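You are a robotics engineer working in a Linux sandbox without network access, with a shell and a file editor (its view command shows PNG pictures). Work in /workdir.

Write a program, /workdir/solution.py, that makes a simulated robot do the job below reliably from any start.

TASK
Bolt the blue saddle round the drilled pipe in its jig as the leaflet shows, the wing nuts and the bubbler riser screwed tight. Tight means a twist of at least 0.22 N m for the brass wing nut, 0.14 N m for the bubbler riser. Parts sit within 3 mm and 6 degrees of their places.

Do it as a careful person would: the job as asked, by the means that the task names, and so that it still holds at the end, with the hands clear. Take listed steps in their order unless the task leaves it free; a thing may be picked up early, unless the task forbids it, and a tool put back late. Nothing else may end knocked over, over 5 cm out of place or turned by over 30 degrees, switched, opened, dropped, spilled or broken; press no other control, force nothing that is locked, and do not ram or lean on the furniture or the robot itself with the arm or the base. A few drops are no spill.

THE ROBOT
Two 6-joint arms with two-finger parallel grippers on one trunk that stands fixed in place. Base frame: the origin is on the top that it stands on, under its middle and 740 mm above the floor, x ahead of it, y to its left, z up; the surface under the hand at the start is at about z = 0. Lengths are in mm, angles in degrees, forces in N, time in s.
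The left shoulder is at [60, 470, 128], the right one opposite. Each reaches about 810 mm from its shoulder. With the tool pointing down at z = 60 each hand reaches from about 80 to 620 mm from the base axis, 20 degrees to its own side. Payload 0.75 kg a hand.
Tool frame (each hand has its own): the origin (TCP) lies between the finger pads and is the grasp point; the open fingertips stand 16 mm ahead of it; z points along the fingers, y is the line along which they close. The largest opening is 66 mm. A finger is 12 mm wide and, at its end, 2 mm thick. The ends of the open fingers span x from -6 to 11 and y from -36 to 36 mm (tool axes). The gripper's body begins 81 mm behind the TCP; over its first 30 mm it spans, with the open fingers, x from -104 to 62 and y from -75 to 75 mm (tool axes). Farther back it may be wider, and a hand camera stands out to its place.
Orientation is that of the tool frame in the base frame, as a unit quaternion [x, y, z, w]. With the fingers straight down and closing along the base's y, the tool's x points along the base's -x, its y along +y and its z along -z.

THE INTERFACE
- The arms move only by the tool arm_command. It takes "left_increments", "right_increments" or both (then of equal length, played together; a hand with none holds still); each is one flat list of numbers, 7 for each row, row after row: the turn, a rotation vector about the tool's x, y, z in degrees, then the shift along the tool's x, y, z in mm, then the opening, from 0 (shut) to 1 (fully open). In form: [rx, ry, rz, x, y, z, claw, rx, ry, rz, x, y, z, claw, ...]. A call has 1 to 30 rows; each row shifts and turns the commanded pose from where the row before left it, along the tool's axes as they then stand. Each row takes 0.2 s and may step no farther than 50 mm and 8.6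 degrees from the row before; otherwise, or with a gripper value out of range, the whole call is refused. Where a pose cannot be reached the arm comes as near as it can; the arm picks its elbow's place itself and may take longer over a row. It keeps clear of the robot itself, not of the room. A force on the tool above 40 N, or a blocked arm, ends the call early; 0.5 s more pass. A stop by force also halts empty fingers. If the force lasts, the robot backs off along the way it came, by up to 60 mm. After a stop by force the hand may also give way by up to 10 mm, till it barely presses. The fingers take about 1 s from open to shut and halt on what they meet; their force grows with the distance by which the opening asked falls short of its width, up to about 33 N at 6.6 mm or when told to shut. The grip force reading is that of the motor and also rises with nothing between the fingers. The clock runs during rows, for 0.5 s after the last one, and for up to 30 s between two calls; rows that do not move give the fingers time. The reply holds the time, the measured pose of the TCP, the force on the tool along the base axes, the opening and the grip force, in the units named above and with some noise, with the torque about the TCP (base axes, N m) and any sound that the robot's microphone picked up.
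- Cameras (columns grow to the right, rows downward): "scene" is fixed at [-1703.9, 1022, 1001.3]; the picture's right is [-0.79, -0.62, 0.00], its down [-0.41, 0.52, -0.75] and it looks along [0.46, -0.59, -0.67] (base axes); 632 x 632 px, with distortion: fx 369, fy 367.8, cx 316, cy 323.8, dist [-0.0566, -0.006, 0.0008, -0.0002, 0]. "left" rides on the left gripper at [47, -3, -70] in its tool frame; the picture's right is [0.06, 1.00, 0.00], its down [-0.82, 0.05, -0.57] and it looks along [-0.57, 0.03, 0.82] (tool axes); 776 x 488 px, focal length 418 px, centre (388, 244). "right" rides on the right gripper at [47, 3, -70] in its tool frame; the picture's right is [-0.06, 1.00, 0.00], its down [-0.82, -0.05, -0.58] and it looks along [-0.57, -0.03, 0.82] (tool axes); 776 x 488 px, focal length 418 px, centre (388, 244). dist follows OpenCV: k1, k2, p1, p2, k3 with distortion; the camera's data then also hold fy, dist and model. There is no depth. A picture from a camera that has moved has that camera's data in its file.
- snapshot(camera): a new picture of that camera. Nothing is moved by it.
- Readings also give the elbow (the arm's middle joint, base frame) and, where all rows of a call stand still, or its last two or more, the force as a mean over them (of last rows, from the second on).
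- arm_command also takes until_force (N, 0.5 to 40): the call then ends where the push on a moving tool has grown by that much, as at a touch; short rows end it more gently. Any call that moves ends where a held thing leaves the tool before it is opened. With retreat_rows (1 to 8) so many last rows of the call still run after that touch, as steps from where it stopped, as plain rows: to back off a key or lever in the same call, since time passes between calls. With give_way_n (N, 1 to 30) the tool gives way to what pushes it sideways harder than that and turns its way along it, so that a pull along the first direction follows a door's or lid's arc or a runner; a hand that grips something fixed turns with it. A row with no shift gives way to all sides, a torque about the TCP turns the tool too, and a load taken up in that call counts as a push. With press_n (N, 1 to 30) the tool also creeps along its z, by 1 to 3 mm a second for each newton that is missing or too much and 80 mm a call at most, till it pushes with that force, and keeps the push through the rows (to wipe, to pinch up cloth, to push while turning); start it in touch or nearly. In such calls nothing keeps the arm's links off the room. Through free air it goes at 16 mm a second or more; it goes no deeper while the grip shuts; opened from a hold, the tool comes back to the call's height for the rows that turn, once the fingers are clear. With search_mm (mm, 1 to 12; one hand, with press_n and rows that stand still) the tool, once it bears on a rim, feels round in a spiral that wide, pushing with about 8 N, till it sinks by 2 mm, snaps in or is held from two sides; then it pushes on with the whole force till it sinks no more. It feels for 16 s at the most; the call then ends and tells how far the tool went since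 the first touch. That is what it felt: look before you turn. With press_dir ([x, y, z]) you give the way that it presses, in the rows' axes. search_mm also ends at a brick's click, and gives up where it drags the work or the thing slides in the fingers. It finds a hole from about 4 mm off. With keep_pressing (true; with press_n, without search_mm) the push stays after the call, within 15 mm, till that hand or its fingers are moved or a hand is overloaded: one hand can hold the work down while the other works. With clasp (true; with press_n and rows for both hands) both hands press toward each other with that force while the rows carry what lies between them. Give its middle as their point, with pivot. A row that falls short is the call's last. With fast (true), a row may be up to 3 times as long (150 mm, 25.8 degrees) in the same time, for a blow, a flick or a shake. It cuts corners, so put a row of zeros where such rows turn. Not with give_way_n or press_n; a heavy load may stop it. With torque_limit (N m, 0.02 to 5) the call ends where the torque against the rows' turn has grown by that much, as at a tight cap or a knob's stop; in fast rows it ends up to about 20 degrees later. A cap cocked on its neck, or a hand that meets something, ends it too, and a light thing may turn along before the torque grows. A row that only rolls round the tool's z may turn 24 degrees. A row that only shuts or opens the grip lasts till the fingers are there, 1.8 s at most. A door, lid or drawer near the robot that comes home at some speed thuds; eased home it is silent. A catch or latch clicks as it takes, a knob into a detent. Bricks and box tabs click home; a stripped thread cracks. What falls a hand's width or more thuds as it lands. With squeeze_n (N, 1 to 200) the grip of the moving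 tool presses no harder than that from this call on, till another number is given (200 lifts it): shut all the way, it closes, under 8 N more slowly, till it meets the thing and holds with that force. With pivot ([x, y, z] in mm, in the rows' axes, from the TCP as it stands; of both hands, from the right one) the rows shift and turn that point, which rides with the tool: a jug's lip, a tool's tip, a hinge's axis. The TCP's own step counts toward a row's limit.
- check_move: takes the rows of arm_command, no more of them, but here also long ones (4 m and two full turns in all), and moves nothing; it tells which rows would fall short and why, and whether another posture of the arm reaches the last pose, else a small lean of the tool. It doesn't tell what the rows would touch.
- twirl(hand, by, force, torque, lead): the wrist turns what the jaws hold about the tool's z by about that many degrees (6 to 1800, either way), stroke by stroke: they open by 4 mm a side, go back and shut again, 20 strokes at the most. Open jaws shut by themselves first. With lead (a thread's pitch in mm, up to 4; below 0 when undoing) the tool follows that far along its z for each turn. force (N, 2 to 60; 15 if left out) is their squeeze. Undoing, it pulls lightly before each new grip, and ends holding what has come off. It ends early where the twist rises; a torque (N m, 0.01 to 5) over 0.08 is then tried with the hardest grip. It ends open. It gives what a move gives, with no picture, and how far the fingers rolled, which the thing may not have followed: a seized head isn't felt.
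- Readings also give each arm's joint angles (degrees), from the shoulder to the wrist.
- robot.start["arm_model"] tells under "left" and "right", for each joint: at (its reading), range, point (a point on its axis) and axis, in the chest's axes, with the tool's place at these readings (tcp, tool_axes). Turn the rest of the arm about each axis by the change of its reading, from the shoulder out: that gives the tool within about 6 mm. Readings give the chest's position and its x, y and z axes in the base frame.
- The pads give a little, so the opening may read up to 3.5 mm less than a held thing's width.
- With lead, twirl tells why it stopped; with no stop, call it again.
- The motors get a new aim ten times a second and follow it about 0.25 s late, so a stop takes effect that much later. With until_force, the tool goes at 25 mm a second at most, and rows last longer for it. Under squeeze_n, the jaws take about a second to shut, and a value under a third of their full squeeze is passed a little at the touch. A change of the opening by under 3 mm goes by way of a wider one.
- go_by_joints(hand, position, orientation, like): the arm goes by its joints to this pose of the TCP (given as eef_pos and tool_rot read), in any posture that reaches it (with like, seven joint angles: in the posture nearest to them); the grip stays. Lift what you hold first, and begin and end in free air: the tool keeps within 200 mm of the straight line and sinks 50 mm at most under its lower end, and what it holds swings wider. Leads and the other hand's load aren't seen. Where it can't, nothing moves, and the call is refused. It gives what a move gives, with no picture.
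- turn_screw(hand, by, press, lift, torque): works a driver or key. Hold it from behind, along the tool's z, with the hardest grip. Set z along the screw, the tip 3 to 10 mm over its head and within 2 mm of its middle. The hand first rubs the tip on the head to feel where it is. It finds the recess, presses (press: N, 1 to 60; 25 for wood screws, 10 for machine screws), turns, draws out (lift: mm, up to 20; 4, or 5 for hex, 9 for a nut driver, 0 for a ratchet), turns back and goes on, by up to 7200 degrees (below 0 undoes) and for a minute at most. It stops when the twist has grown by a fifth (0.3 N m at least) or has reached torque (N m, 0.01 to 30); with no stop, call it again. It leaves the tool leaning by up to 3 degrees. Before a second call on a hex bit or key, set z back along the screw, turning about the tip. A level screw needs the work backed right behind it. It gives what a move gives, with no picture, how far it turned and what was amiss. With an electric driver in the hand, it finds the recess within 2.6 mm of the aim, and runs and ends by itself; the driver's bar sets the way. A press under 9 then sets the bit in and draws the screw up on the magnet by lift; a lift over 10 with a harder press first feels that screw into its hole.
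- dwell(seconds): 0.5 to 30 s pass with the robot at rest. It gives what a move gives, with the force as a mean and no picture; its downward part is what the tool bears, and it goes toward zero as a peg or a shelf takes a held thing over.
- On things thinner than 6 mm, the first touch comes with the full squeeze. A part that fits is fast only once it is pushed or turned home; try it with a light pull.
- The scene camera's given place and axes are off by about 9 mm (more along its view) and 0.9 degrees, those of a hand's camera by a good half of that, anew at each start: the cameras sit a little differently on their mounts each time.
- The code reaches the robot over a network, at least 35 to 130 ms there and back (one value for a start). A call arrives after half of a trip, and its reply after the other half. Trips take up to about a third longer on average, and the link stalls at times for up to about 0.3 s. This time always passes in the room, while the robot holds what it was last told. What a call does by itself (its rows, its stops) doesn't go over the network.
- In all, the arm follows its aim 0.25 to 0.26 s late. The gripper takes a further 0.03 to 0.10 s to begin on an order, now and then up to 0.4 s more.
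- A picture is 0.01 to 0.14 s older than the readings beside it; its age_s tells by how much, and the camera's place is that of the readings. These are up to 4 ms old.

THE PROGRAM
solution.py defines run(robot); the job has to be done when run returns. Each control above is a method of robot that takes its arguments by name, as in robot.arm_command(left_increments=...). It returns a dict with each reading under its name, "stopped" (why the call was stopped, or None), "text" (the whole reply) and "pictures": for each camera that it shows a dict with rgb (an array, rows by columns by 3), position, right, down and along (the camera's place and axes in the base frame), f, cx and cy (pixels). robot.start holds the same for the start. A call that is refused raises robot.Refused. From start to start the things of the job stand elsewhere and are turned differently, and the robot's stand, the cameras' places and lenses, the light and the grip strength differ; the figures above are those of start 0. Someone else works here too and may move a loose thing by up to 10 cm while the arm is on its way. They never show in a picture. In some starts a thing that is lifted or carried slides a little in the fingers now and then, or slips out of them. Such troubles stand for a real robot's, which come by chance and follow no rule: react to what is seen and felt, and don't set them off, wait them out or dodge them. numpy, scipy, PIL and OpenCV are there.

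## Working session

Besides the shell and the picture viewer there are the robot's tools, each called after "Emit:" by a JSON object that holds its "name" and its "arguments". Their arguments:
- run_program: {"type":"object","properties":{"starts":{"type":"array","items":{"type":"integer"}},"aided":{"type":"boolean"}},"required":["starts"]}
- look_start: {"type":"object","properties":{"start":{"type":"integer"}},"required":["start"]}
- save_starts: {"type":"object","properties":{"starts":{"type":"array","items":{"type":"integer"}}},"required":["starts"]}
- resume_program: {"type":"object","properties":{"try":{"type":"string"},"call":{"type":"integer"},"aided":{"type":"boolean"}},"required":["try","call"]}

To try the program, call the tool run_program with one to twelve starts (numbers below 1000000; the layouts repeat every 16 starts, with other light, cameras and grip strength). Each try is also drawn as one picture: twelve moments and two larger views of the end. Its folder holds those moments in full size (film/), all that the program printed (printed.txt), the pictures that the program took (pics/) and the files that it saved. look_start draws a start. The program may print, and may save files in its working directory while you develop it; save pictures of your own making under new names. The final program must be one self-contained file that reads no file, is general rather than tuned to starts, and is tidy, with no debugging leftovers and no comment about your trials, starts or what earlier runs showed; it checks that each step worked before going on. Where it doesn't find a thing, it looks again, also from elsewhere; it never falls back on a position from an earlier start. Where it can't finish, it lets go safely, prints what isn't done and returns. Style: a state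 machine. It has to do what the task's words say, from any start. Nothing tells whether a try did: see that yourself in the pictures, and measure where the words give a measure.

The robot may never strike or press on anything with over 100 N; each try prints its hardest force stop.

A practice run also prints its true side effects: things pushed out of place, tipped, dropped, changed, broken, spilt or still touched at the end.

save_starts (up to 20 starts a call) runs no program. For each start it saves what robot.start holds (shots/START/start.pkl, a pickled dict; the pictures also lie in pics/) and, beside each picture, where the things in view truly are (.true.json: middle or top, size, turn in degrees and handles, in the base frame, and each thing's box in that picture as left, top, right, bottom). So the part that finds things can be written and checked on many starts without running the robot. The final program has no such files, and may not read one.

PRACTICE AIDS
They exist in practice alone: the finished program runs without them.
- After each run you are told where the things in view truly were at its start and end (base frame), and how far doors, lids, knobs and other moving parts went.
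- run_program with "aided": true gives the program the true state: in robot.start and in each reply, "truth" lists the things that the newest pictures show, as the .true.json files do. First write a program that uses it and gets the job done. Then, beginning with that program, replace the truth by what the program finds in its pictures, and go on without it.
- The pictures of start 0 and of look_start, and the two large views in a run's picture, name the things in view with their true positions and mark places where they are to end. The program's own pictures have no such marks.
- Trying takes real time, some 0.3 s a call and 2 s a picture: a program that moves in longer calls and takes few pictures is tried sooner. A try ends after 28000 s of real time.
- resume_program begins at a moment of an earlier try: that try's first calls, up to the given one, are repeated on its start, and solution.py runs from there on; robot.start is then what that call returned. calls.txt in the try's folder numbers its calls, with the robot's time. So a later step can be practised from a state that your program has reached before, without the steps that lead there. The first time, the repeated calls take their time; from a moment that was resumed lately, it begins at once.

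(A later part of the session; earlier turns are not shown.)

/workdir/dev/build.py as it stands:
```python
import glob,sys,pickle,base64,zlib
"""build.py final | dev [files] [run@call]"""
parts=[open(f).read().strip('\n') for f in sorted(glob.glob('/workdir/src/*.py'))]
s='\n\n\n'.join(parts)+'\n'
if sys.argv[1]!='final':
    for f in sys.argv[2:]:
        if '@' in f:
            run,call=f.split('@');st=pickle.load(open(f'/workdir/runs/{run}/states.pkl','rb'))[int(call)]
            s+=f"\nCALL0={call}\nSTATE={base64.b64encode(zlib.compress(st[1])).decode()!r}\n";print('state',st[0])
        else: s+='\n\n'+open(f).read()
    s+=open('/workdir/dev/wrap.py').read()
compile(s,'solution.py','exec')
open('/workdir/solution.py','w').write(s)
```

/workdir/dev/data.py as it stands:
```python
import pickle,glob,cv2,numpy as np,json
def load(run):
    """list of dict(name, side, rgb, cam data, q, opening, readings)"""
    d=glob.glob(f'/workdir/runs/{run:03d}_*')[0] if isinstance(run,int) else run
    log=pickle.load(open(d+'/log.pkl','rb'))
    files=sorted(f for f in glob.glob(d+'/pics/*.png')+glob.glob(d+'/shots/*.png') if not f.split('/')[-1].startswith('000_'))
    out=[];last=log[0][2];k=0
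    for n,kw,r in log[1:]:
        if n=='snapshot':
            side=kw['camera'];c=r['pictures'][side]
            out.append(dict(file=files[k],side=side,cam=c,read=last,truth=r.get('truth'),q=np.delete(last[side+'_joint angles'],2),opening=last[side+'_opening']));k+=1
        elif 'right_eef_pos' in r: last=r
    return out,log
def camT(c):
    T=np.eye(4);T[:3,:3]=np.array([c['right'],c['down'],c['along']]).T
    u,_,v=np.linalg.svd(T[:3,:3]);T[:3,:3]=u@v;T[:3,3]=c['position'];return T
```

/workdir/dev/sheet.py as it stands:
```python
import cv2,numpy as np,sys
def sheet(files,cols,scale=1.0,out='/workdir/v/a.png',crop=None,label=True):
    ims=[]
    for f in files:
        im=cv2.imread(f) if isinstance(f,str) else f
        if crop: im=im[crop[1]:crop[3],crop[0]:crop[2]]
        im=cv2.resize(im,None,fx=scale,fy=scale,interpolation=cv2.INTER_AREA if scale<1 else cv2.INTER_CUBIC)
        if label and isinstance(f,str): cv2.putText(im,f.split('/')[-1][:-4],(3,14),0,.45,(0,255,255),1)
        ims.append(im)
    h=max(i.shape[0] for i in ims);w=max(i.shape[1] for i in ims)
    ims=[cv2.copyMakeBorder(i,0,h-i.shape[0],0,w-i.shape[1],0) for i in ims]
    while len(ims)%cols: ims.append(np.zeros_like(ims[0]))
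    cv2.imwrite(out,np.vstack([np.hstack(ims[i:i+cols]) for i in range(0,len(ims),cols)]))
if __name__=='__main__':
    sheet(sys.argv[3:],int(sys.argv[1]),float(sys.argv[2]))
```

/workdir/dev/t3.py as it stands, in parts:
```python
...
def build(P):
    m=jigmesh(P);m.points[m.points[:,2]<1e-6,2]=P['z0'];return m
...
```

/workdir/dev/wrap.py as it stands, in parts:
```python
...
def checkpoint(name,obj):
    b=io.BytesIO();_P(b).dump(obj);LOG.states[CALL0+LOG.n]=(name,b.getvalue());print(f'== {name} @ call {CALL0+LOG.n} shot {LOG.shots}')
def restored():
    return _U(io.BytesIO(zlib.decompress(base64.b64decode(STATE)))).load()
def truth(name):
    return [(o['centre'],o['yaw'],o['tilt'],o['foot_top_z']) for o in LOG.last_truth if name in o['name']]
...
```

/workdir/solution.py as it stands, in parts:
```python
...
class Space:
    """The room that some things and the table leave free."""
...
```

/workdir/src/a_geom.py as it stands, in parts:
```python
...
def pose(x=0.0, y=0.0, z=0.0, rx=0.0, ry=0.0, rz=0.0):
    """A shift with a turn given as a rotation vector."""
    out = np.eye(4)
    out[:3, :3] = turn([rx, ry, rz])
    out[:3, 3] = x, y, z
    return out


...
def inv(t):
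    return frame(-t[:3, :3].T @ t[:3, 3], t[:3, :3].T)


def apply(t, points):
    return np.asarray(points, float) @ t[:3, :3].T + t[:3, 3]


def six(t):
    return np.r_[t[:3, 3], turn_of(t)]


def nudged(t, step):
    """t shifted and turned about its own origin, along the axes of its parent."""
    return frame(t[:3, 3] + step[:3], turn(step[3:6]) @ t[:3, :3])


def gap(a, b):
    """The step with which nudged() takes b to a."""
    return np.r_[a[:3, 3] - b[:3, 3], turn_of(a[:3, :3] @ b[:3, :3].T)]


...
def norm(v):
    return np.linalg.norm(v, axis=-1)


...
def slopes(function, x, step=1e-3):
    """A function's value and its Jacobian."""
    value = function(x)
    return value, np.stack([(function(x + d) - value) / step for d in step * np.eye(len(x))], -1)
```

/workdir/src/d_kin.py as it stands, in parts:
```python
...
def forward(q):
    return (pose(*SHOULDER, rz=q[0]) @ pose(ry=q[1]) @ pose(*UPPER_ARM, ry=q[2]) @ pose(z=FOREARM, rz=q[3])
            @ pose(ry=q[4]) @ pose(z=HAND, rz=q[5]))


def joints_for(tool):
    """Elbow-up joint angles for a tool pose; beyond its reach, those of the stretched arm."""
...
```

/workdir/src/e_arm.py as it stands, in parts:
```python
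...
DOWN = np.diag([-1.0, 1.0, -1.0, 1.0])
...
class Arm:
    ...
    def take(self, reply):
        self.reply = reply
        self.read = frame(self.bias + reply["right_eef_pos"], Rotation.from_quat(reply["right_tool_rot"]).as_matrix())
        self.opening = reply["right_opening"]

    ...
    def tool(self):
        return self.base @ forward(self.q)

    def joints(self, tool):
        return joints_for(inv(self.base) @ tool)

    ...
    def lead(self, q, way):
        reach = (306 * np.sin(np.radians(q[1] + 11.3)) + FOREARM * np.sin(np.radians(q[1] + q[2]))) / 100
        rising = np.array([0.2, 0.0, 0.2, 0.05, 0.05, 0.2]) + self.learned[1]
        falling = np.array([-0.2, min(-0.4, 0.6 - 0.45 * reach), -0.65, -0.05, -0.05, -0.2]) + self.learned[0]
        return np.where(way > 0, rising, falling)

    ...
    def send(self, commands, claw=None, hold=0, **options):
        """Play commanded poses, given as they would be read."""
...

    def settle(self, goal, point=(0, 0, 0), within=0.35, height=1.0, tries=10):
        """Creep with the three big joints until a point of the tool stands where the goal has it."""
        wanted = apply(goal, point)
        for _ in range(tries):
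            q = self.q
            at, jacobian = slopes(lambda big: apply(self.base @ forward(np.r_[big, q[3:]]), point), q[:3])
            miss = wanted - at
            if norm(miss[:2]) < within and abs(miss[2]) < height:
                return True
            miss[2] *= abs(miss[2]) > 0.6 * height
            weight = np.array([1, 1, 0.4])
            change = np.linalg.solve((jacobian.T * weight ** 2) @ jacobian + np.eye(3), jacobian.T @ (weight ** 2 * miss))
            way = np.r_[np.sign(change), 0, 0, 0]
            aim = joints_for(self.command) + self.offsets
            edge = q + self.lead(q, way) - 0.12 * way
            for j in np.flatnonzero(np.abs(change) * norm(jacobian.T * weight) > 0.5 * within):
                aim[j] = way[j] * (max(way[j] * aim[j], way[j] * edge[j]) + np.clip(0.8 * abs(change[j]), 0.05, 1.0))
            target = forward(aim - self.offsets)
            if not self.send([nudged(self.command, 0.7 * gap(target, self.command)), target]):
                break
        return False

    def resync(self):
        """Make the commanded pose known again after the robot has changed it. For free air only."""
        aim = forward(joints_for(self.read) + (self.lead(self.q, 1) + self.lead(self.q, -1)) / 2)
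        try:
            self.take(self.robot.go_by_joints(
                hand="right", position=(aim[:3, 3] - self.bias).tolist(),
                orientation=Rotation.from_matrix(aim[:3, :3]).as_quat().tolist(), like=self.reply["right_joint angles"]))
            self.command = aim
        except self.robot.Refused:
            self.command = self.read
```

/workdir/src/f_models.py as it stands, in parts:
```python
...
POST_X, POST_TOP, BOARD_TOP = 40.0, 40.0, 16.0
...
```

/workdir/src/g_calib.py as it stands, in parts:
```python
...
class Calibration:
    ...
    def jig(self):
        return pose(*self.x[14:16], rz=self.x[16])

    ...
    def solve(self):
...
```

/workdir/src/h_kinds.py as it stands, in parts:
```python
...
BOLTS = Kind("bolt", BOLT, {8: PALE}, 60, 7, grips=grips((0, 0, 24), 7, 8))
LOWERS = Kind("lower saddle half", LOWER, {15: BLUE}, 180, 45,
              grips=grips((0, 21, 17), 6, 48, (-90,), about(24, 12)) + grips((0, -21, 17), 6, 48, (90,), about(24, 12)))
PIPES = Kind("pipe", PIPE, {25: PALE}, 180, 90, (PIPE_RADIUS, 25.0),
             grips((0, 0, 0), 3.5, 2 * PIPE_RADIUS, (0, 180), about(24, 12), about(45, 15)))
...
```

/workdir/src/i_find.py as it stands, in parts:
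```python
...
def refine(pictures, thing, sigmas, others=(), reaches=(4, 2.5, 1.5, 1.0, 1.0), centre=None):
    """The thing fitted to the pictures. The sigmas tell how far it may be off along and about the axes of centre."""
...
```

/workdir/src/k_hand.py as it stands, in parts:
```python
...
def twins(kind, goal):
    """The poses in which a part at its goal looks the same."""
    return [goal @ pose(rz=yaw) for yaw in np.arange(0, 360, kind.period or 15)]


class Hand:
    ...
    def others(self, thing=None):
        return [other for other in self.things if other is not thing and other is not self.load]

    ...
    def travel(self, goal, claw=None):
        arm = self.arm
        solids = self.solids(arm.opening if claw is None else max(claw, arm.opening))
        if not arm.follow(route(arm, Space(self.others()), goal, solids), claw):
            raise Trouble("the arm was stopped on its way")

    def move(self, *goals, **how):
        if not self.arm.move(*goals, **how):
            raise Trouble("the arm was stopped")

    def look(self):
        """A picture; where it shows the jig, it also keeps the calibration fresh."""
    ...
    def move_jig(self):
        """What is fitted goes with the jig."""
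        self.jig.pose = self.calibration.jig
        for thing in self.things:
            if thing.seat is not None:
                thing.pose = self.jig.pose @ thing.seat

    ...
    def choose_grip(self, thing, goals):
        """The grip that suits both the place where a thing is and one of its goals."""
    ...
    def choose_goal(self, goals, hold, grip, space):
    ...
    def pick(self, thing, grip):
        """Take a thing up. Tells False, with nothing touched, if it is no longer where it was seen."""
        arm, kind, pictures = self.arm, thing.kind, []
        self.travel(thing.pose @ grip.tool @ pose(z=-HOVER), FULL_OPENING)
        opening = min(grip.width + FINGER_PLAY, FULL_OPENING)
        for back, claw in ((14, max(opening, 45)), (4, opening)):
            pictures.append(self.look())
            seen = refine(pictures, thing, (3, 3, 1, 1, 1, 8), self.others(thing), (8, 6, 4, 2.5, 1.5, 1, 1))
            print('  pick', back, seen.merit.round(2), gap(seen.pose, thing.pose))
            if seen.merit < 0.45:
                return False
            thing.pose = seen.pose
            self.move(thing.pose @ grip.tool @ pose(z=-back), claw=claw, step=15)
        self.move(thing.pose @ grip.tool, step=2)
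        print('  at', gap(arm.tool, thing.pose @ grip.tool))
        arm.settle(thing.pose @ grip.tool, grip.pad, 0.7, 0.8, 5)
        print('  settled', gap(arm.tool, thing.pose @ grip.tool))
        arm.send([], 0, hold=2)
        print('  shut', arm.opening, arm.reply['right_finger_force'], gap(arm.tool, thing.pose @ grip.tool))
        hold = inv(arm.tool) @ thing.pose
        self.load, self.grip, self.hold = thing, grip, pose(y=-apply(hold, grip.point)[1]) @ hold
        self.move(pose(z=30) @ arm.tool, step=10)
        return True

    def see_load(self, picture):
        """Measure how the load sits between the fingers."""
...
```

View /workdir/v/a.png

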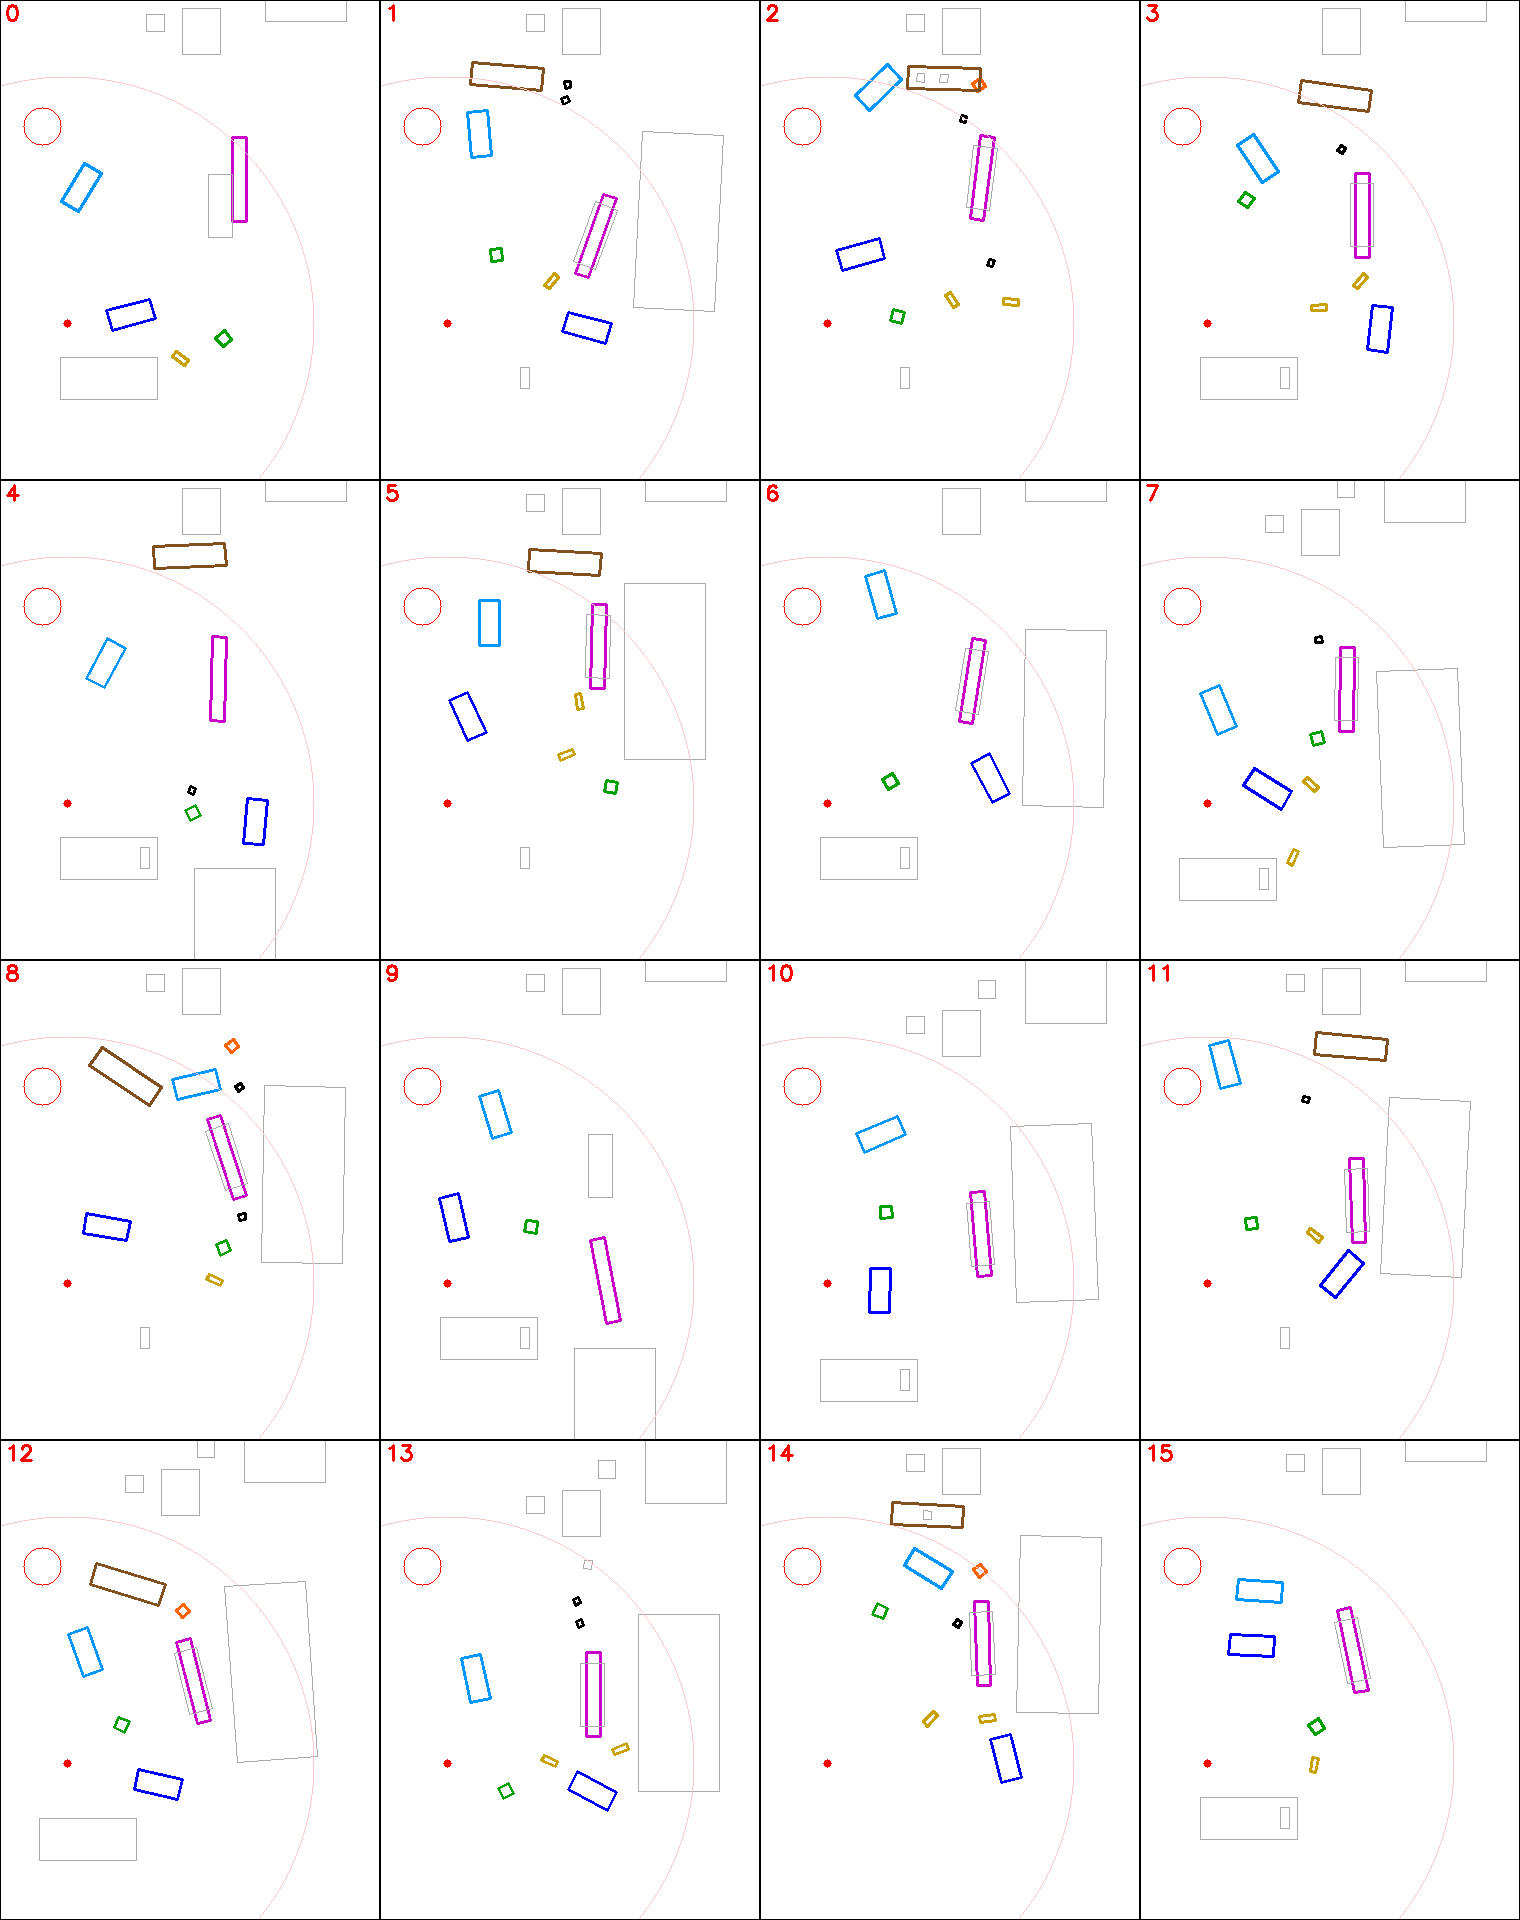

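```bash
cd /workdir; cat runs/013_start13/out.txt | cut -c1-260
```

```text
[ 34.78   0.74 114.19  -3.3   64.71 -13.36] [ 0.06 -0.73 -0.46 -0.   -0.18 -0.02]
0 1 0.15:0.01 0.20:0.00* 0.25:0.00 0.30:0.01* 0.35:0.02* 0.40:0.06* 0.35:0.02* 0.40:0.04* 0.35:0.01 0.40:-0.06* 0.35:0.03 0.30:0.04* 0.25:-0.01 0.30:0.03* 0.25:0.00 0.30:-0.05*
0 -1 0.15:-0.00 0.20:-0.12* 0.15:-0.00 0.20:0.06* 0.15:-0.00 0.20:0.01 0.25:0.04* 0.20:-0.00 0.25:-0.00 0.30:0.01 0.35:-0.01 0.40:0.01 0.45:-0.05* 0.40:0.05* 0.35:0.09* 0.30:-0.00
0 1 0.15:0.00 0.20:0.01 0.25:0.00 0.30:0.00 0.35:0.04* 0.30:-0.01 0.35:0.00 0.40:0.06* 0.35:0.03* 0.30:0.09* 0.25:-0.00* 0.30:-0.08* 0.25:0.07* 0.20:0.02* 0.25:0.00 0.30:0.00
0 -1 0.15:-0.00 0.20:-0.00 0.25:-0.00 0.30:0.02* 0.35:0.06* 0.30:-0.00 0.35:-0.00 0.40:0.01 0.45:-0.02* 0.50:0.16* 0.45:0.01* 0.50:0.10* 0.45:0.00 0.50:-0.06* 0.45:-0.00 0.50:0.00*
2 1 0.15:0.06* 0.10:0.00 0.15:0.02 0.20:0.00 0.25:0.00 0.30:0.00 0.35:0.00 0.40:-0.01 0.45:0.21* 0.40:0.15* 0.35:0.07* 0.30:-0.03 0.25:-0.00 0.30:0.01 0.35:0.12* 0.30:0.01*
2 -1 0.15:-0.02* 0.20:0.02* 0.25:-0.00 0.30:-0.00 0.35:-0.02 0.40:0.02 0.45:-0.00 0.50:-0.08* 0.45:0.00* 0.50:0.06* 0.45:-0.02* 0.50:0.07* 0.45:-0.03* 0.40:-0.00 0.45:0.07* 0.40:-0.01*
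2 1 0.15:0.07* 0.10:0.00 0.15:0.03 0.10:0.00 0.15:0.00 0.20:-0.04 0.15:0.00 0.20:0.10* 0.15:-0.01* 0.20:0.00* 0.25:-0.03 0.20:0.07* 0.15:0.01* 0.20:0.03* 0.15:-0.03* 0.10:0.04
2 -1 0.15:0.08* 0.10:-0.01 0.15:0.02 0.20:-0.01 0.25:-0.01 0.30:0.00* 0.35:0.01 0.40:0.02* 0.45:0.01 0.50:-0.02* 0.55:0.06* 0.50:0.03* 0.45:0.12* 0.40:-0.08* 0.35:-0.00* 0.40:0.04*
4 1 0.15:-0.14 0.10:-0.00 0.15:0.00 0.20:-0.00 0.25:-0.02 0.30:0.02* 0.35:-0.12* 0.30:-0.01 0.35:-0.05* 0.30:0.11 0.25:-0.00 0.30:-0.02 0.35:-0.38* 0.30:-0.01 0.35:0.03 0.30:-0.00
4 -1 0.15:0.02 0.20:0.00 0.25:-0.00 0.30:-0.00 0.35:0.13 0.30:0.00 0.35:0.02 0.40:-0.00 0.45:0.00 0.50:-0.00 0.55:-0.00 0.60:0.10* 0.55:0.17* 0.50:0.12 0.45:0.00 0.50:0.15*
4 1 0.15:-0.17* 0.10:-0.00 0.15:0.00 0.20:0.00 0.25:-0.02 0.30:-0.00 0.35:0.18* 0.30:-0.02 0.35:-0.00 0.40:-0.04 0.35:0.00 0.40:-0.00 0.45:0.00 0.50:0.55* 0.45:-0.10* 0.40:-0.02
4 -1 0.15:0.01* 0.20:-0.00 0.25:0.10* 0.20:-0.10* 0.15:-0.00 0.20:0.02 0.25:-0.03* 0.20:-0.00 0.25:0.00 0.30:-0.03* 0.25:-0.00 0.30:-0.11* 0.25:-0.00 0.30:0.00 0.35:-0.00 0.40:0.00
.
.
```

```bash
cd /workdir; python3 - <<'E'
import re
s=open('src/e_arm.py').read()
a=s.index('    def settle(');b=s.index('    def resync(')
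s=s[:a]+'''    def levers(self, point):
        """Where a point of the tool is, and how it goes for each degree of the three big joints."""
        q = self.q
        return slopes(lambda big: apply(self.base @ forward(np.r_[big, q[3:]]), point), q[:3])

    def creep(self, change, rows=2, share=1.0, **options):
        """Turn some joints by a little; the others keep their commands, and so stay stuck where they are."""
        q, way = self.q, np.sign(change)
        aim = joints_for(self.command) + self.offsets
        edge = q + self.lead(q, way) - 0.12 * way
        aim = np.where(way, way * np.maximum(way * aim, way * edge) + share * change, aim)
        step = gap(forward(aim - self.offsets), self.command)
        return self.send([nudged(self.command, step * np.sqrt(k / rows)) for k in range(1, rows + 1)], **options)

    def line_up(self, point, target, above, within, height=0.8, tries=16):
        """Creep until a point of the tool stands above a target, such that the shoulder alone can take it there."""
        for _ in range(tries):
            at, levers = self.levers(point)
            shear = np.eye(3)
            shear[:2, 2] = -levers[:2, 1] / levers[2, 1]
            miss, levers = shear @ (target - at) + [0, 0, above], shear @ levers
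            print('      line', miss)  #dbg
            if norm(miss[:2]) < within and abs(miss[2]) < height:
                return True
            change = np.zeros(6)
            change[[0, 2]] = np.linalg.solve(levers[:2, ::2], miss[:2])
            change[[0, 2]] *= np.abs(change[[0, 2]]) * norm(levers[:2, ::2].T) > 0.65 * within
            rise = miss[2] - levers[2] @ change[:3]
            change[1] = rise / levers[2, 1] * (abs(rise) > 0.7 * height)
            if not self.creep(np.sign(change) * np.clip(np.abs(change), 0.05, 1.2), share=0.8):
                break
        return False

    def sink(self, depth, point, **options):
        """Lower a point of the tool by turning the shoulder alone."""
        return self.creep(np.eye(6)[1] * (0.12 - depth / self.levers(point)[1][2, 1]), 2 + int(abs(depth) / 2), **options)

'''+s[b:]
open('src/e_arm.py','w').write(s)
s=open('dev/build.py').read()
s=s.replace("if sys.argv[1]!='final':","if sys.argv[1]=='final': s=''.join(l for l in s.splitlines(True) if not l.rstrip().endswith('#dbg'))\nelse:")
open('dev/build.py','w').write(s)
s=open('src/k_hand.py').read()
s=s.replace('''        self.move(thing.pose @ grip.tool, step=2)
        print('  at', gap(arm.tool, thing.pose @ grip.tool))
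        arm.settle(thing.pose @ grip.tool, grip.pad, 0.7, 0.8, 5)
        print('  settled', gap(arm.tool, thing.pose @ grip.tool))
''','''        arm.line_up(grip.pad, apply(thing.pose, grip.point), 0, 0.7, 0.7, 8)
        print('  settled', gap(arm.tool, thing.pose @ grip.tool))
''').replace("(4, opening)","(2, opening)")
s=re.sub(r"(\n\s+print\('  .*\))",r"\1  #dbg",s)
open('src/k_hand.py','w').write(s)
E
cat > dev/x8.py <<'E'
HOPS=[(0,0),(0,0),(.7,0),(-.7,0),(0,.7),(0,-.7),(1,1),(-1,-1),(1,-1),(-1,1)]
def put(H,seat,entry,release=0,mouth=0):
    A=H.arm;thing=H.load
    cost,goal=H.choose_goal([pose(z=release)@g for g in twins(thing.kind,H.jig.pose@seat)],H.hold,H.grip,Space(H.others()));seat=inv(H.jig.pose)@pose(z=-release)@goal
    at=lambda z:pose(z=z)@H.jig.pose@seat@inv(H.hold)
    err=lambda:gap(A.tool@H.hold,H.jig.pose@seat)
    H.travel(at(entry+25));H.see_load(H.look());print('  jig',H.calibration.support,err())
    for k,hop in enumerate(HOPS):
        H.move(at(entry+4),step=8);H.see_load(H.look());print('  jig',H.calibration.support,err())
        H.move(at(entry+2),step=8);pt=apply(H.hold,[0,0,mouth])
        ok=A.line_up(pt,apply(H.jig.pose@seat,[0,0,mouth])+[*hop,entry],2,0.35);print('  lined',ok,err())
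        A.sink(err()[2]-entry+3.5,pt);print('  sunk',err(),A.reply['right_wrist_force'])
        if err()[2]<entry-2: break
    for z in np.r_[np.arange(entry-8,release,-6),release-1.5*(release==0)]:
        H.move(at(z),step=2,learn=False);print('  down',z,err(),A.reply['right_wrist_force'])
    H.see_load(H.look());print('  end',err())
    A.send([],H.grip.width+8,hold=2);thing.seat=seat;H.load=None;H.move_jig()
    H.move(A.tool@pose(z=-45),step=10,claw=None);A.send([],66,hold=1)
    p=H.look();s=refine([p],thing,(1.5,1.5,2,3,3,10),H.others(thing));print('  placed',s.merit,gap(s.pose,thing.pose),truth(thing.kind.name.split()[-1]))
def step(H,kind,seat,entry,release=0,mouth=0):
    b=next(t for t in H.things if t.kind is kind and t.seat is None)
    g=H.choose_grip(b,[pose(z=release)@g for g in twins(kind,H.jig.pose@seat)]);print(kind.name,'grip',six(g.tool@DOWN),H.arm.joints(b.pose@g.tool))
    if H.pick(b,g):
        H.see_load(H.look());put(H,seat,entry,release,mouth)
    checkpoint(kind.name,H)
E
cat > dev/x8a.py <<'E'
def body(robot):
    H=restored()
    for side in (1,-1): step(H,BOLTS,pose(side*POST_X,0,35),5)
    step(H,LOWERS,pose(z=24.9,rz=90),26.2,0,15)
    step(H,PIPES,pose(z=47.1,rz=90),20,1.5)
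E
python3 dev/build.py dev dev/x8.py dev/x8a.py 011_start9@42; head -20 runs/011_start9/out.txt
```

```text
state surveyed
[  -0.6     0.46   -0.59    0.98    0.91    1.34    0.13   -8.16   -0.04   -0.3    -0.17    0.02   -0.17    0.28  296.32 -190.5    -0.22]
pipe [ 430.59 -457.17   17.     -0.45    0.32  100.58] 0.69
saddle outlet [  72.41 -313.28   -0.18   -0.04   -0.08   12.38] 0.75
lower saddle half [171.62 -67.85  -0.49   0.1    0.12  17.52] 0.81
washer board [354.1   73.66  -1.25   0.19   0.36 -75.37] 0.82
bubbler riser [ 255.41 -335.49   -0.36    0.08   -0.04    0.55] 0.68
grommet [101.31  33.43  -0.51  -0.04  -0.01   0.66] 0.81
wing nut [ 198.04 -428.35   -0.3    -0.08   -0.17  170.76] 0.75
wing nut [ 317.79 -479.61   -0.57   -0.03   -0.05   59.17] 0.72
bolt [408.69 -85.72  -1.52   0.1    0.01  22.99] 0.81
bolt [483.46 -43.62  -1.33   0.08   0.09  -5.32] 0.79
washer [300.73  60.11  15.06   0.07  -0.04   1.23] 0.82
washer [354.12  73.93  14.88   0.07  -0.06   0.78] 0.8
== surveyed @ call 42 shot 20
grip [ 2.17  1.25 33.    0.    0.   30.  ] [47.78 38.72 68.78 -0.   72.13 -5.21]
  pick 14 0.71 [-0.3  -0.2   0.43  0.04  0.04 -0.77]
  pick 4 0.69 [ 0.07 -0.15  0.4   0.07 -0.13 -1.62]
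  at [ 0.76 -0.57  0.11 -0.25  0.01 -0.24]
  settled [-0.94 -0.18 -0.8  -0.09 -0.04  0.12]
  shut 6.0 33.3 [-0.54  1.12  1.07  0.21 -0.14  0.12]
```

Emit:
{"name": "resume_program", "arguments": {"try": "011_start9", "call": 42, "aided": true}}

```text
start 9: the program ran to its end; ended at 172 s after 97 calls; force stops 0; side effects: none; picture: runs/014_start9/film.png
truly, at the start (base frame, mm): lower saddle half middle [175.0, -68.0, 10.0], turned 18.0 degrees; drilled pipe middle [437.0, -463.0, 17.0], turned -79.0 degrees; saddle outlet middle [76.0, -314.0, 22.0], turned 13.0 degrees; bubbler riser middle [260.0, -335.0, 44.0], turned -7.0 degrees; valve leaflet middle [629.0, 460.0, 133.0], turned -90.0 degrees; torn diaphragm middle [440.0, 330.0, 16.0], turned -90.0 degrees; test gauge middle [245.0, -600.0, 44.0], turned -90.0 degrees; green valve bonnet middle [350.0, 650.0, 29.0], turned -90.0 degrees; tray middle [380.0, 225.0, 12.0], turned -90.0 degrees; new diaphragm middle [270.0, 245.0, 16.0], turned -90.0 degrees; pipe rest middle [425.0, -190.0, 11.0], turned -90.0 degrees; pump parts board middle [160.0, -600.0, 10.0], turned -90.0 degrees; pump leaflet middle [459.0, -835.0, 133.0], turned -90.0 degrees
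truly, at the end (base frame, mm): lower saddle half middle [132.0, -132.0, 10.0], turned 17.0 degrees; drilled pipe middle [437.0, -463.0, 17.0], turned -79.0 degrees; orange grommet middle [104.0, 33.0, 11.0], turned 112.0 degrees; saddle outlet middle [76.0, -314.0, 22.0], turned 13.0 degrees; saddle washer middle [303.0, 60.0, 17.0], turned -75.0 degrees; bubbler riser middle [260.0, -335.0, 44.0], turned -7.0 degrees; washer board middle [357.0, 74.0, 8.0], turned -75.0 degrees; pipe rest middle [425.0, -190.0, 11.0], turned -90.0 degrees; valve leaflet middle [629.0, 460.0, 133.0], turned -90.0 degrees; torn diaphragm middle [440.0, 330.0, 16.0], turned -90.0 degrees; green valve bonnet middle [350.0, 650.0, 29.0], turned -90.0 degrees; new diaphragm middle [270.0, 245.0, 16.0], turned -90.0 degrees; tray middle [380.0, 225.0, 12.0], turned -90.0 degrees; saddle leaflet middle [622.0, -88.0, 133.0], turned -90.0 degrees
AttributeError: 'NoneType' object has no attribute 'tool'

 cpu 16
```

```bash
cd /workdir; cut -c1-150 runs/014_start9/out.txt
```

```text
bolt grip [ 2.17  1.25 33.    0.    0.   30.  ] [47.78 38.72 68.78 -0.   72.13 -5.21]
  pick 14 0.71 [-0.18 -0.18  0.42  0.03 -0.01 -1.9 ]
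  pick 2 0.74 [-0.06 -0.13  0.38  0.08 -0.05 -0.17]
      line [1.12 0.39 0.37]
      line [ 0.34 -0.89 -0.7 ]
      line [-0.01 -1.13 -0.49]
      line [-1.77 -0.25  0.82]
      line [-0.85  0.17  0.72]
      line [-0.81  0.1  -0.27]
      line [ 0.45  1.84 -0.21]
      line [-0.13 -0.29 -0.8 ]
  settled [ 0.47  0.89  0.1   0.06  0.14 -0.2 ]
  shut 6.4 32.6 [ 0.26  1.29  0.09  0.27  0.25 -0.3 ]
  load 0.62 6.4 [-0.25 -0.02  0.23 -0.12 -0.    0.59]
  load 0.55 6.4 [-0.59 -0.29  0.66  0.5  -0.5  -7.63]
  jig 0.7340376150048653 [ 0.49  1.11 29.57  0.17 -1.06  7.42]
  load 0.7 6.4 [ 0.09  0.19  0.1  -0.34  0.27 -7.29]
  jig 0.7574104151291 [-0.75  1.28  9.47  0.49  0.21  7.26]
      line [-0.55  1.37  0.47]
      line [-2.13  0.32  0.73]
      line [-0.88  0.24  0.12]
      line [-0.32 -0.17 -0.38]
      line [-0.18 -0.15 -0.36]
  lined True [ 0.54  0.51  7.36  0.08 -0.25  0.05]
  sunk [-0.12 -0.17  3.34 -0.52 -0.1   0.28] [0.9, -2.2, 4.1]
  load 0.73 6.4 [ 0.03  0.09  0.03 -0.14  0.   -1.83]
  jig 0.785417883740529 [-0.38  0.58  8.51  0.15  0.24  2.07]
      line [-1.43  1.41 -2.75]
      line [0.12 1.76 1.26]
      line [0.91 0.11 1.38]
      line [ 0.   -0.02 -1.76]
      line [-0.14  0.04 -1.46]
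      line [-0.25  0.02 -1.36]
      line [-0.37 -0.19  1.28]
      line [0.38 0.26 0.17]
      line [ 0.54 -0.25 -0.71]
      line [-1.35 -0.48 -0.67]
      line [-1.56 -0.99  0.03]
      line [-0.06  0.65  0.19]
      line [ 1.01  0.39 -0.99]
      line [ 0.16 -0.3  -0.49]
  lined True [ 0.22  0.67  7.49 -0.04 -0.13 -0.2 ]
  sunk [ 0.48 -0.49  1.2  -0.67  0.26 -0.08] [-2.0, -1.9, -1.3]
  down -1.5 [ 0.43  0.16 -0.31  0.09 -0.22  0.17] [3.6, 3.8, -0.6]
  load 0.51 6.4 [-0.18 -0.03  0.36  0.13  0.08 -0.63]
  end [ 0.56  0.33 -0.65 -0.04 -0.19  0.82]
  placed 0.5617746083579161 [ 0.72  0.19 -0.68  0.26 -1.47 -0.23] [([340.0, -190.0, 51.0], 30.0, 0, [35.0, 66.0]), ([486.0, -42.0, 15.0], -95.0, 0, [0
== bolt @ call 91 shot 8
bolt grip [  0.41   0.41  33.32   4.71 -11.38  44.83] [45.58 48.33 51.58 -1.33 67.8   6.27]
  pick 14 0.72 [-0.53 -0.44  0.5   0.01 -0.04 -1.43]
  pick 2 0.72 [-0.17  0.01  0.78  0.25 -0.45  0.51]
      line [ 1.32 -0.25 -1.63]
      line [-0.03 -0.26  1.15]
      line [-0.54 -0.44  0.06]
  settled [ 0.53  0.43 -0.06  0.02 -0.01  0.26]
  shut 6.5 33.1 [ 0.83  1.23  0.72  0.28 -0.03  0.18]
  load 0.62 6.5 [-1.24  0.15  0.23 -0.42 -0.69  0.35]
  load 0.66 6.5 [-0.09 -0.05  0.31 -0.11  0.14 -0.42]
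  jig 0.8173053216480394 [ 1.05  2.5  32.02  0.52 -0.19  0.51]
  load 0.66 6.5 [-0.42 -0.04  0.34 -0.16 -0.42 -1.14]
  jig 0.8090898066181432 [ 1.56  1.41 10.8   0.42 -0.71  1.32]
      line [0.95 1.65 1.06]
      line [0.51 1.02 0.79]
      line [-0.52 -0.76 -0.41]
      line [-0.96 -1.61 -0.58]
      line [-0.06 -0.08  0.69]
  lined True [ 0.25  0.36  6.31  0.02  0.14 -0.64]
  sunk [ 0.15 -0.12  3.06 -0.28  0.27 -0.65] [1.8, 0.5, 2.7]
  load 0.61 6.5 [ 0.19  0.03 -0.21  0.08  0.2  -0.07]
  jig 0.7749252372124259 [-0.3  -0.1   9.02 -0.34  0.01 -0.13]
      line [ 0.43  0.85 -0.29]
      line [1.23 1.95 0.77]
      line [0.07 0.27 0.18]
  lined True [ 0.19  0.11  6.82  0.1  -0.02  0.15]
  sunk [ 0.23  0.3   3.07 -0.24  0.21  0.15] [-0.6, -1.6, -0.1]
  load 0.65 6.5 [-0.25 -0.07  0.17  0.25 -0.26  0.56]
  jig 0.7832855553090496 [ 1.04  1.16  9.63  0.29 -0.38 -1.17]
      line [ 1.86  0.62 -0.41]
      line [1.37 0.75 1.07]
      line [ 0.4  -0.3   0.47]
      line [-1.02  0.91  0.29]
      line [-1.29 -0.18  0.31]
      line [-0.34  0.62  0.8 ]
      line [0.94 0.56 0.57]
      line [1.48 0.32 0.09]
      line [ 0.2   0.23 -0.12]
  lined True [ 0.8   0.21  7.12 -0.19 -0.09  0.06]
  sunk [ 0.67 -0.27  1.82 -0.83  0.53  0.13] [-2.3, -2.4, -0.3]
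  down -1.5 [ 0.17 -0.33 -0.39  0.19 -0.05  0.  ] [3.3, 3.9, -0.4]
  load 0.51 6.5 [ 1.41 -0.13 -1.03  0.16  1.71 -1.11]
  end [-0.71 -1.6   0.43 -1.26  0.65  1.09]
  placed 0.609524991713528 [-0.15 -0.22 -0.39  0.65 -0.01  4.39] [([340.0, -190.0, 51.0], 30.0, 0, [35.0, 66.0]), ([260.0, -190.0, 51.0], -90.0, 0, [3
== bolt @ call 135 shot 17
lower saddle half grip [  0.  -18.5  27.    0.    0.   90. ] [ 73.05  18.38 105.23  -0.26  56.09 -34.32]
  pick 14 0.82 [-1.79 -2.4   0.08 -0.3   0.03  0.13]
  pick 2 0.38 [ 0.   -0.01  0.02 -0.02 -0.    0.  ]
== lower saddle half @ call 139 shot 19
Traceback (most recent call last):
  File "solution.py", line 1362, in run
    try: _body(robot)
         ~~~~~^^^^^^^
  File "solution.py", line 1310, in body
    step(H,PIPES,pose(z=47.1,rz=90),20,1.5)
    ~~~~^^^^^^^^^^^^^^^^^^^^^^^^^^^^^^^^^^^
  File "solution.py", line 1300, in step
    g=H.choose_grip(b,[pose(z=release)@g for g in twins(kind,H.jig.pose@seat)]);print(kind.name,'grip',six(g.tool@DOWN),H.arm.joints(b.pose@g.tool))
                                                                                                           ^^^^^^
AttributeError: 'NoneType' object has no attribute 'tool'
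CRASH .arm.joints(b.pose@g.tool))
                                                                                                           ^^^^^^
AttributeError: 'NoneType' object has no attribute 'tool'
```

```bash
cd /workdir/dev; cat > j1.py <<'E'
from lib import *
import sys
run,call,a,b=sys.argv[1],sys.argv[2],int(sys.argv[3]),int(sys.argv[4])
L=pickle.load(open(f'/workdir/runs/{run}/log.pkl','rb'))
import io
class U(pickle.Unpickler):
    def persistent_load(s,k): return globals().get(k[1])
r0,c0=call.split('@')
H=U(io.BytesIO(pickle.load(open(f'/workdir/runs/{r0}/states.pkl','rb'))[int(c0)][1])).load();A=H.arm
c=A.command;pc=pq=np.zeros(6)
for i,(n,k,r) in enumerate(L[1:],1):
    if n!='arm_command': continue
    rows=np.reshape(k['right_increments'],(-1,7))
    for w in rows: c=c@pose(*w[3:6],*w[:3])
    A.take(r);q=joints_for(A.read);qc=joints_for(c)
    if a<=i<=b: print(i,len(rows),'dc',qc-pc,'dq',q-pq,'lag',qc-q)
    pc,pq=qc,q
E
python3 j1.py 014_start9 011_start9@42 16 46 | sed 's/ \+/ /g;s/0\.\([ \]]\)/0\1/g'
```

```text
17 13 dc [ -3.05 -24.44 35.82 -0. -9.17 18.3 ] dq [ -2.58 -26.56 35.51 0.06 -9.41 18.23] lag [-0.24 -0.33 -0.24 -0.06 0.06 0.09]
19 3 dc [-0.4 1.77 1.78 0.84 -3.05 6.79] dq [-0.28 1.65 1.8 0.66 -3.11 6.67] lag [-0.36 -0.22 -0.26 0.12 0.11 0.2 ]
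21 1 dc [-0. 0.18 0.23 -0.78 -0.33 7.63] dq [-0.11 0.54 -0.09 -0.66 0.13 7.39] lag [-0.26 -0.58 0.06 -0.01 -0.35 0.44]
22 2 dc [ 0.48 0. -0.89 -0. -0. 0 ] dq [-0. -0.03 0.09 -0.1 -0.57 0.51] lag [ 0.22 -0.55 -0.92 0.09 0.22 -0.07]
23 2 dc [ 0.2 -1.19 0.8 0. 0. -0.01] dq [ 0.1 -0.1 0.02 0.08 0.17 -0.16] lag [ 0.32 -1.63 -0.14 0.02 0.04 0.08]
24 2 dc [ 0.1 -0.01 0.07 -0. 0. 0.01] dq [ 0.1 -0.04 -0.05 -0. 0.09 -0.03] lag [ 0.32 -1.59 -0.03 0.02 -0.04 0.11]
25 2 dc [-0. -0.01 0.06 -0. 0.01 -0 ] dq [-0. -0.13 0.19 0.03 -0.22 -0.01] lag [ 0.32 -1.47 -0.16 -0.01 0.19 0.13]
26 4 dc [ 0. 1.99 -0. 0. 0. 0 ] dq [ 0.19 0.54 0.07 -0.36 -0.08 0.12] lag [ 0.13 -0.02 -0.23 0.35 0.28 0.01]
27 1 dc [-0.61 -2.25 -0.9 0.28 0.41 -0.51] dq [-0.29 -0.5 -0.29 0.67 0.64 -0.46] lag [-0.19 -1.76 -0.85 -0.03 0.05 -0.04]
29 1 dc [-0. -0.01 0.82 -0.44 -0.36 2.58] dq [-0.06 -0.17 -0.1 -0.61 -0.05 2.3 ] lag [-0.14 -1.59 0.08 0.15 -0.26 0.24]
30 2 dc [ 0.44 1.44 -0. -0. 0.01 0 ] dq [ 0.12 0.35 0.34 0.01 -0.12 0.11] lag [ 0.18 -0.51 -0.26 0.14 -0.13 0.14]
31 2 dc [ 0.13 0. -0.69 0. -0. -0 ] dq [ 0.14 0.01 0.01 0.2 -0.16 0.17] lag [ 0.17 -0.51 -0.96 -0.06 0.03 -0.04]
32 2 dc [-0.33 -1.16 -0.11 -0. 0. 0.01] dq [ 0.04 -0.32 -0.2 -0.22 0.09 0.13] lag [-0.19 -1.35 -0.86 0.16 -0.05 -0.16]
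33 2 dc [-0. 1.08 0.01 0. -0.01 -0.01] dq [-0.02 0.02 0.03 0. -0.05 -0.14] lag [-0.17 -0.29 -0.88 0.16 -0.01 -0.03]
34 2 dc [-0. 0.18 -0.02 0. 0.01 -0.01] dq [-0.01 0.02 -0.01 0. -0.01 -0.01] lag [-0.17 -0.13 -0.89 0.16 0.01 -0.03]
35 2 dc [-0.01 0.16 -0.01 0. 0.01 -0.01] dq [-0.11 0.46 -0.11 0.22 0.08 -0.09] lag [-0.07 -0.43 -0.79 -0.05 -0.06 0.05]
36 2 dc [-0.01 -1.35 0.53 0. 0.01 -0.01] dq [ 0.09 -0.14 -0.02 -0.1 0.24 0.13] lag [-0.16 -1.63 -0.24 0.05 -0.29 -0.09]
37 2 dc [ 0.01 -0. -0.57 0. -0. 0 ] dq [-0.04 -0.1 -0.05 0.2 0. -0.13] lag [-0.12 -1.54 -0.76 -0.15 -0.29 0.03]
38 2 dc [-0.06 1.15 -0.01 -0. 0.01 0.01] dq [-0. 0. -0. -0.31 -0.36 0.02] lag [-0.18 -0.39 -0.76 0.16 0.07 0.02]
39 2 dc [ 0.32 -0.01 0.65 -0. 0.01 0.01] dq [ 0.03 0.12 -0.02 -0. -0.09 0.03] lag [ 0.11 -0.51 -0.09 0.16 0.17 0 ]
40 2 dc [ 0.05 -1.26 0.26 -0. 0.01 0 ] dq [ 0.01 -0.14 0.25 -0.04 0.22 0.03] lag [ 0.15 -1.63 -0.08 0.2 -0.03 -0.02]
41 2 dc [ 0.06 0.01 -0.73 0. -0. -0 ] dq [-0.01 -0.19 0.02 0.28 0.11 -0.02] lag [ 0.22 -1.44 -0.83 -0.08 -0.14 -0.01]
42 2 dc [-0.38 1.18 -0.15 -0. 0. -0.01] dq [ 0.03 0.14 -0.1 -0.08 -0.13 0.06] lag [-0.18 -0.4 -0.88 0. -0.01 -0.08]
43 4 dc [ 0. 0.99 0. 0.01 0. -0 ] dq [-0.05 0.91 0.01 -0.19 -0.2 -0.09] lag [-0.13 -0.32 -0.89 0.19 0.19 0.01]
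44 2 dc [-0.01 -1.6 1.59 0.27 -1.54 -0.64] dq [-0.05 -0.4 0.91 0.22 -1.38 -0.4 ] lag [-0.09 -1.51 -0.2 0.24 0.03 -0.24]
46 2 dc [0. 0. 0. 0. 0. 0.] dq [-0.02 -0.09 0.11 0.02 -0.19 -0.03] lag [-0.07 -1.43 -0.31 0.22 0.21 -0.2 ]
```

```bash
cd /workdir; python3 - <<'E'
s=open('src/e_arm.py').read()
a=s.index('    def creep(');b=s.index('    def line_up(')
s=s[:a]+'''    def idle(self):
        """The command under which no joint is about to slip."""
        q = self.q
        return q + np.r_[(self.lead(q, 1) + self.lead(q, -1))[:3] / 2, 0, 0, 0]

    def creep(self, change, rows=2, **options):
        """Turn some joints by a little, while the others stay stuck where they are."""
        q, way = self.q, np.sign(change)
        aim = joints_for(self.command) + self.offsets
        edge = q + self.lead(q, way) - 0.08 * way
        aim = np.where(way, way * np.maximum(way * aim, way * edge) + change, self.idle())
        step = gap(forward(aim - self.offsets), self.command)
        return self.send([nudged(self.command, step * np.sqrt(k / rows)) for k in range(1, rows + 1)], **options)

'''+s[b:]
s=s.replace("np.clip(np.abs(change), 0.05, 1.2), share=0.8)","np.clip(0.8 * np.abs(change), 0.05, 1.0))").replace("(0.12 - depth","(0.08 - depth")
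s=s.replace("aim = forward(joints_for(self.read) + (self.lead(self.q, 1) + self.lead(self.q, -1)) / 2)","aim = forward(self.idle() - self.offsets)")
open('src/e_arm.py','w').write(s)
E
cat > dev/x9.py <<'E'
def body(robot):
    H=restored();A=H.arm;rng=np.random.default_rng(0);T0=pose(z=10)@A.tool;pt=np.array([2.5,0,35]);R=[]
    print(A.learned)
    for k in range(12):
        T=pose(*rng.normal(0,1,2))@T0
        H.move(pose(z=5)@T,step=8);H.move(pose(z=2)@T,step=8);n=LOG.n
        ok=A.line_up(pt,apply(T,pt),2,0.35);n=LOG.n-n
        A.sink(apply(A.tool,pt)[2]-apply(T,pt)[2]+0.5,pt);e=apply(A.tool,pt)-apply(T,pt)
        print('RES',ok,n,e)
    print(A.learned)
E
python3 dev/build.py dev dev/x9.py 014_start9@135
```

```text
state bolt
```

Emit:
{"name": "resume_program", "arguments": {"try": "014_start9", "call": 135}}

```text
start 9: the program ran to its end; ended at 267 s after 106 calls; force stops 0; side effects: none; picture: runs/015_start9/film.png
truly, at the start (base frame, mm): lower saddle half middle [175.0, -68.0, 10.0], turned 18.0 degrees; drilled pipe middle [437.0, -463.0, 17.0], turned -79.0 degrees; saddle outlet middle [76.0, -314.0, 22.0], turned 13.0 degrees; bubbler riser middle [260.0, -335.0, 44.0], turned -7.0 degrees; valve leaflet middle [629.0, 460.0, 133.0], turned -90.0 degrees; torn diaphragm middle [440.0, 330.0, 16.0], turned -90.0 degrees; test gauge middle [245.0, -600.0, 44.0], turned -90.0 degrees; green valve bonnet middle [350.0, 650.0, 29.0], turned -90.0 degrees; tray middle [380.0, 225.0, 12.0], turned -90.0 degrees; new diaphragm middle [270.0, 245.0, 16.0], turned -90.0 degrees; pipe rest middle [425.0, -190.0, 11.0], turned -90.0 degrees; pump parts board middle [160.0, -600.0, 10.0], turned -90.0 degrees; pump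 leaflet middle [459.0, -835.0, 133.0], turned -90.0 degrees
truly, at the end (base frame, mm): lower saddle half middle [175.0, -68.0, 10.0], turned 18.0 degrees; drilled pipe middle [437.0, -463.0, 17.0], turned -79.0 degrees; saddle outlet middle [76.0, -314.0, 22.0], turned 13.0 degrees; saddle bolt middle [340.0, -190.0, 55.0], turned 14.0 degrees; saddle bolt middle [260.0, -190.0, 51.0], turned -90.0 degrees; saddle washer middle [357.0, 74.0, 17.0], turned -75.0 degrees; bubbler riser middle [260.0, -335.0, 44.0], turned -7.0 degrees; pipe rest middle [425.0, -190.0, 11.0], turned -90.0 degrees; valve leaflet middle [629.0, 460.0, 133.0], turned -90.0 degrees; torn diaphragm middle [440.0, 330.0, 16.0], turned -90.0 degrees; washer board middle [357.0, 74.0, 8.0], turned -75.0 degrees; green valve bonnet middle [350.0, 650.0, 29.0], turned -90.0 degrees; tray middle [380.0, 225.0, 12.0], turned -90.0 degrees; new diaphragm middle [270.0, 245.0, 16.0], turned -90.0 degrees; saddle leaflet middle [622.0, -88.0, 133.0], turned -90.0 degrees; test gauge middle [245.0, -600.0, 44.0], turned -90.0 degrees
[[-0.01 -0.51 -0.48 -0.21 -0.3  -0.13]
 [-0.01 -0.33 -0.18  0.06 -0.11  0.35]]
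 cpu 1
```

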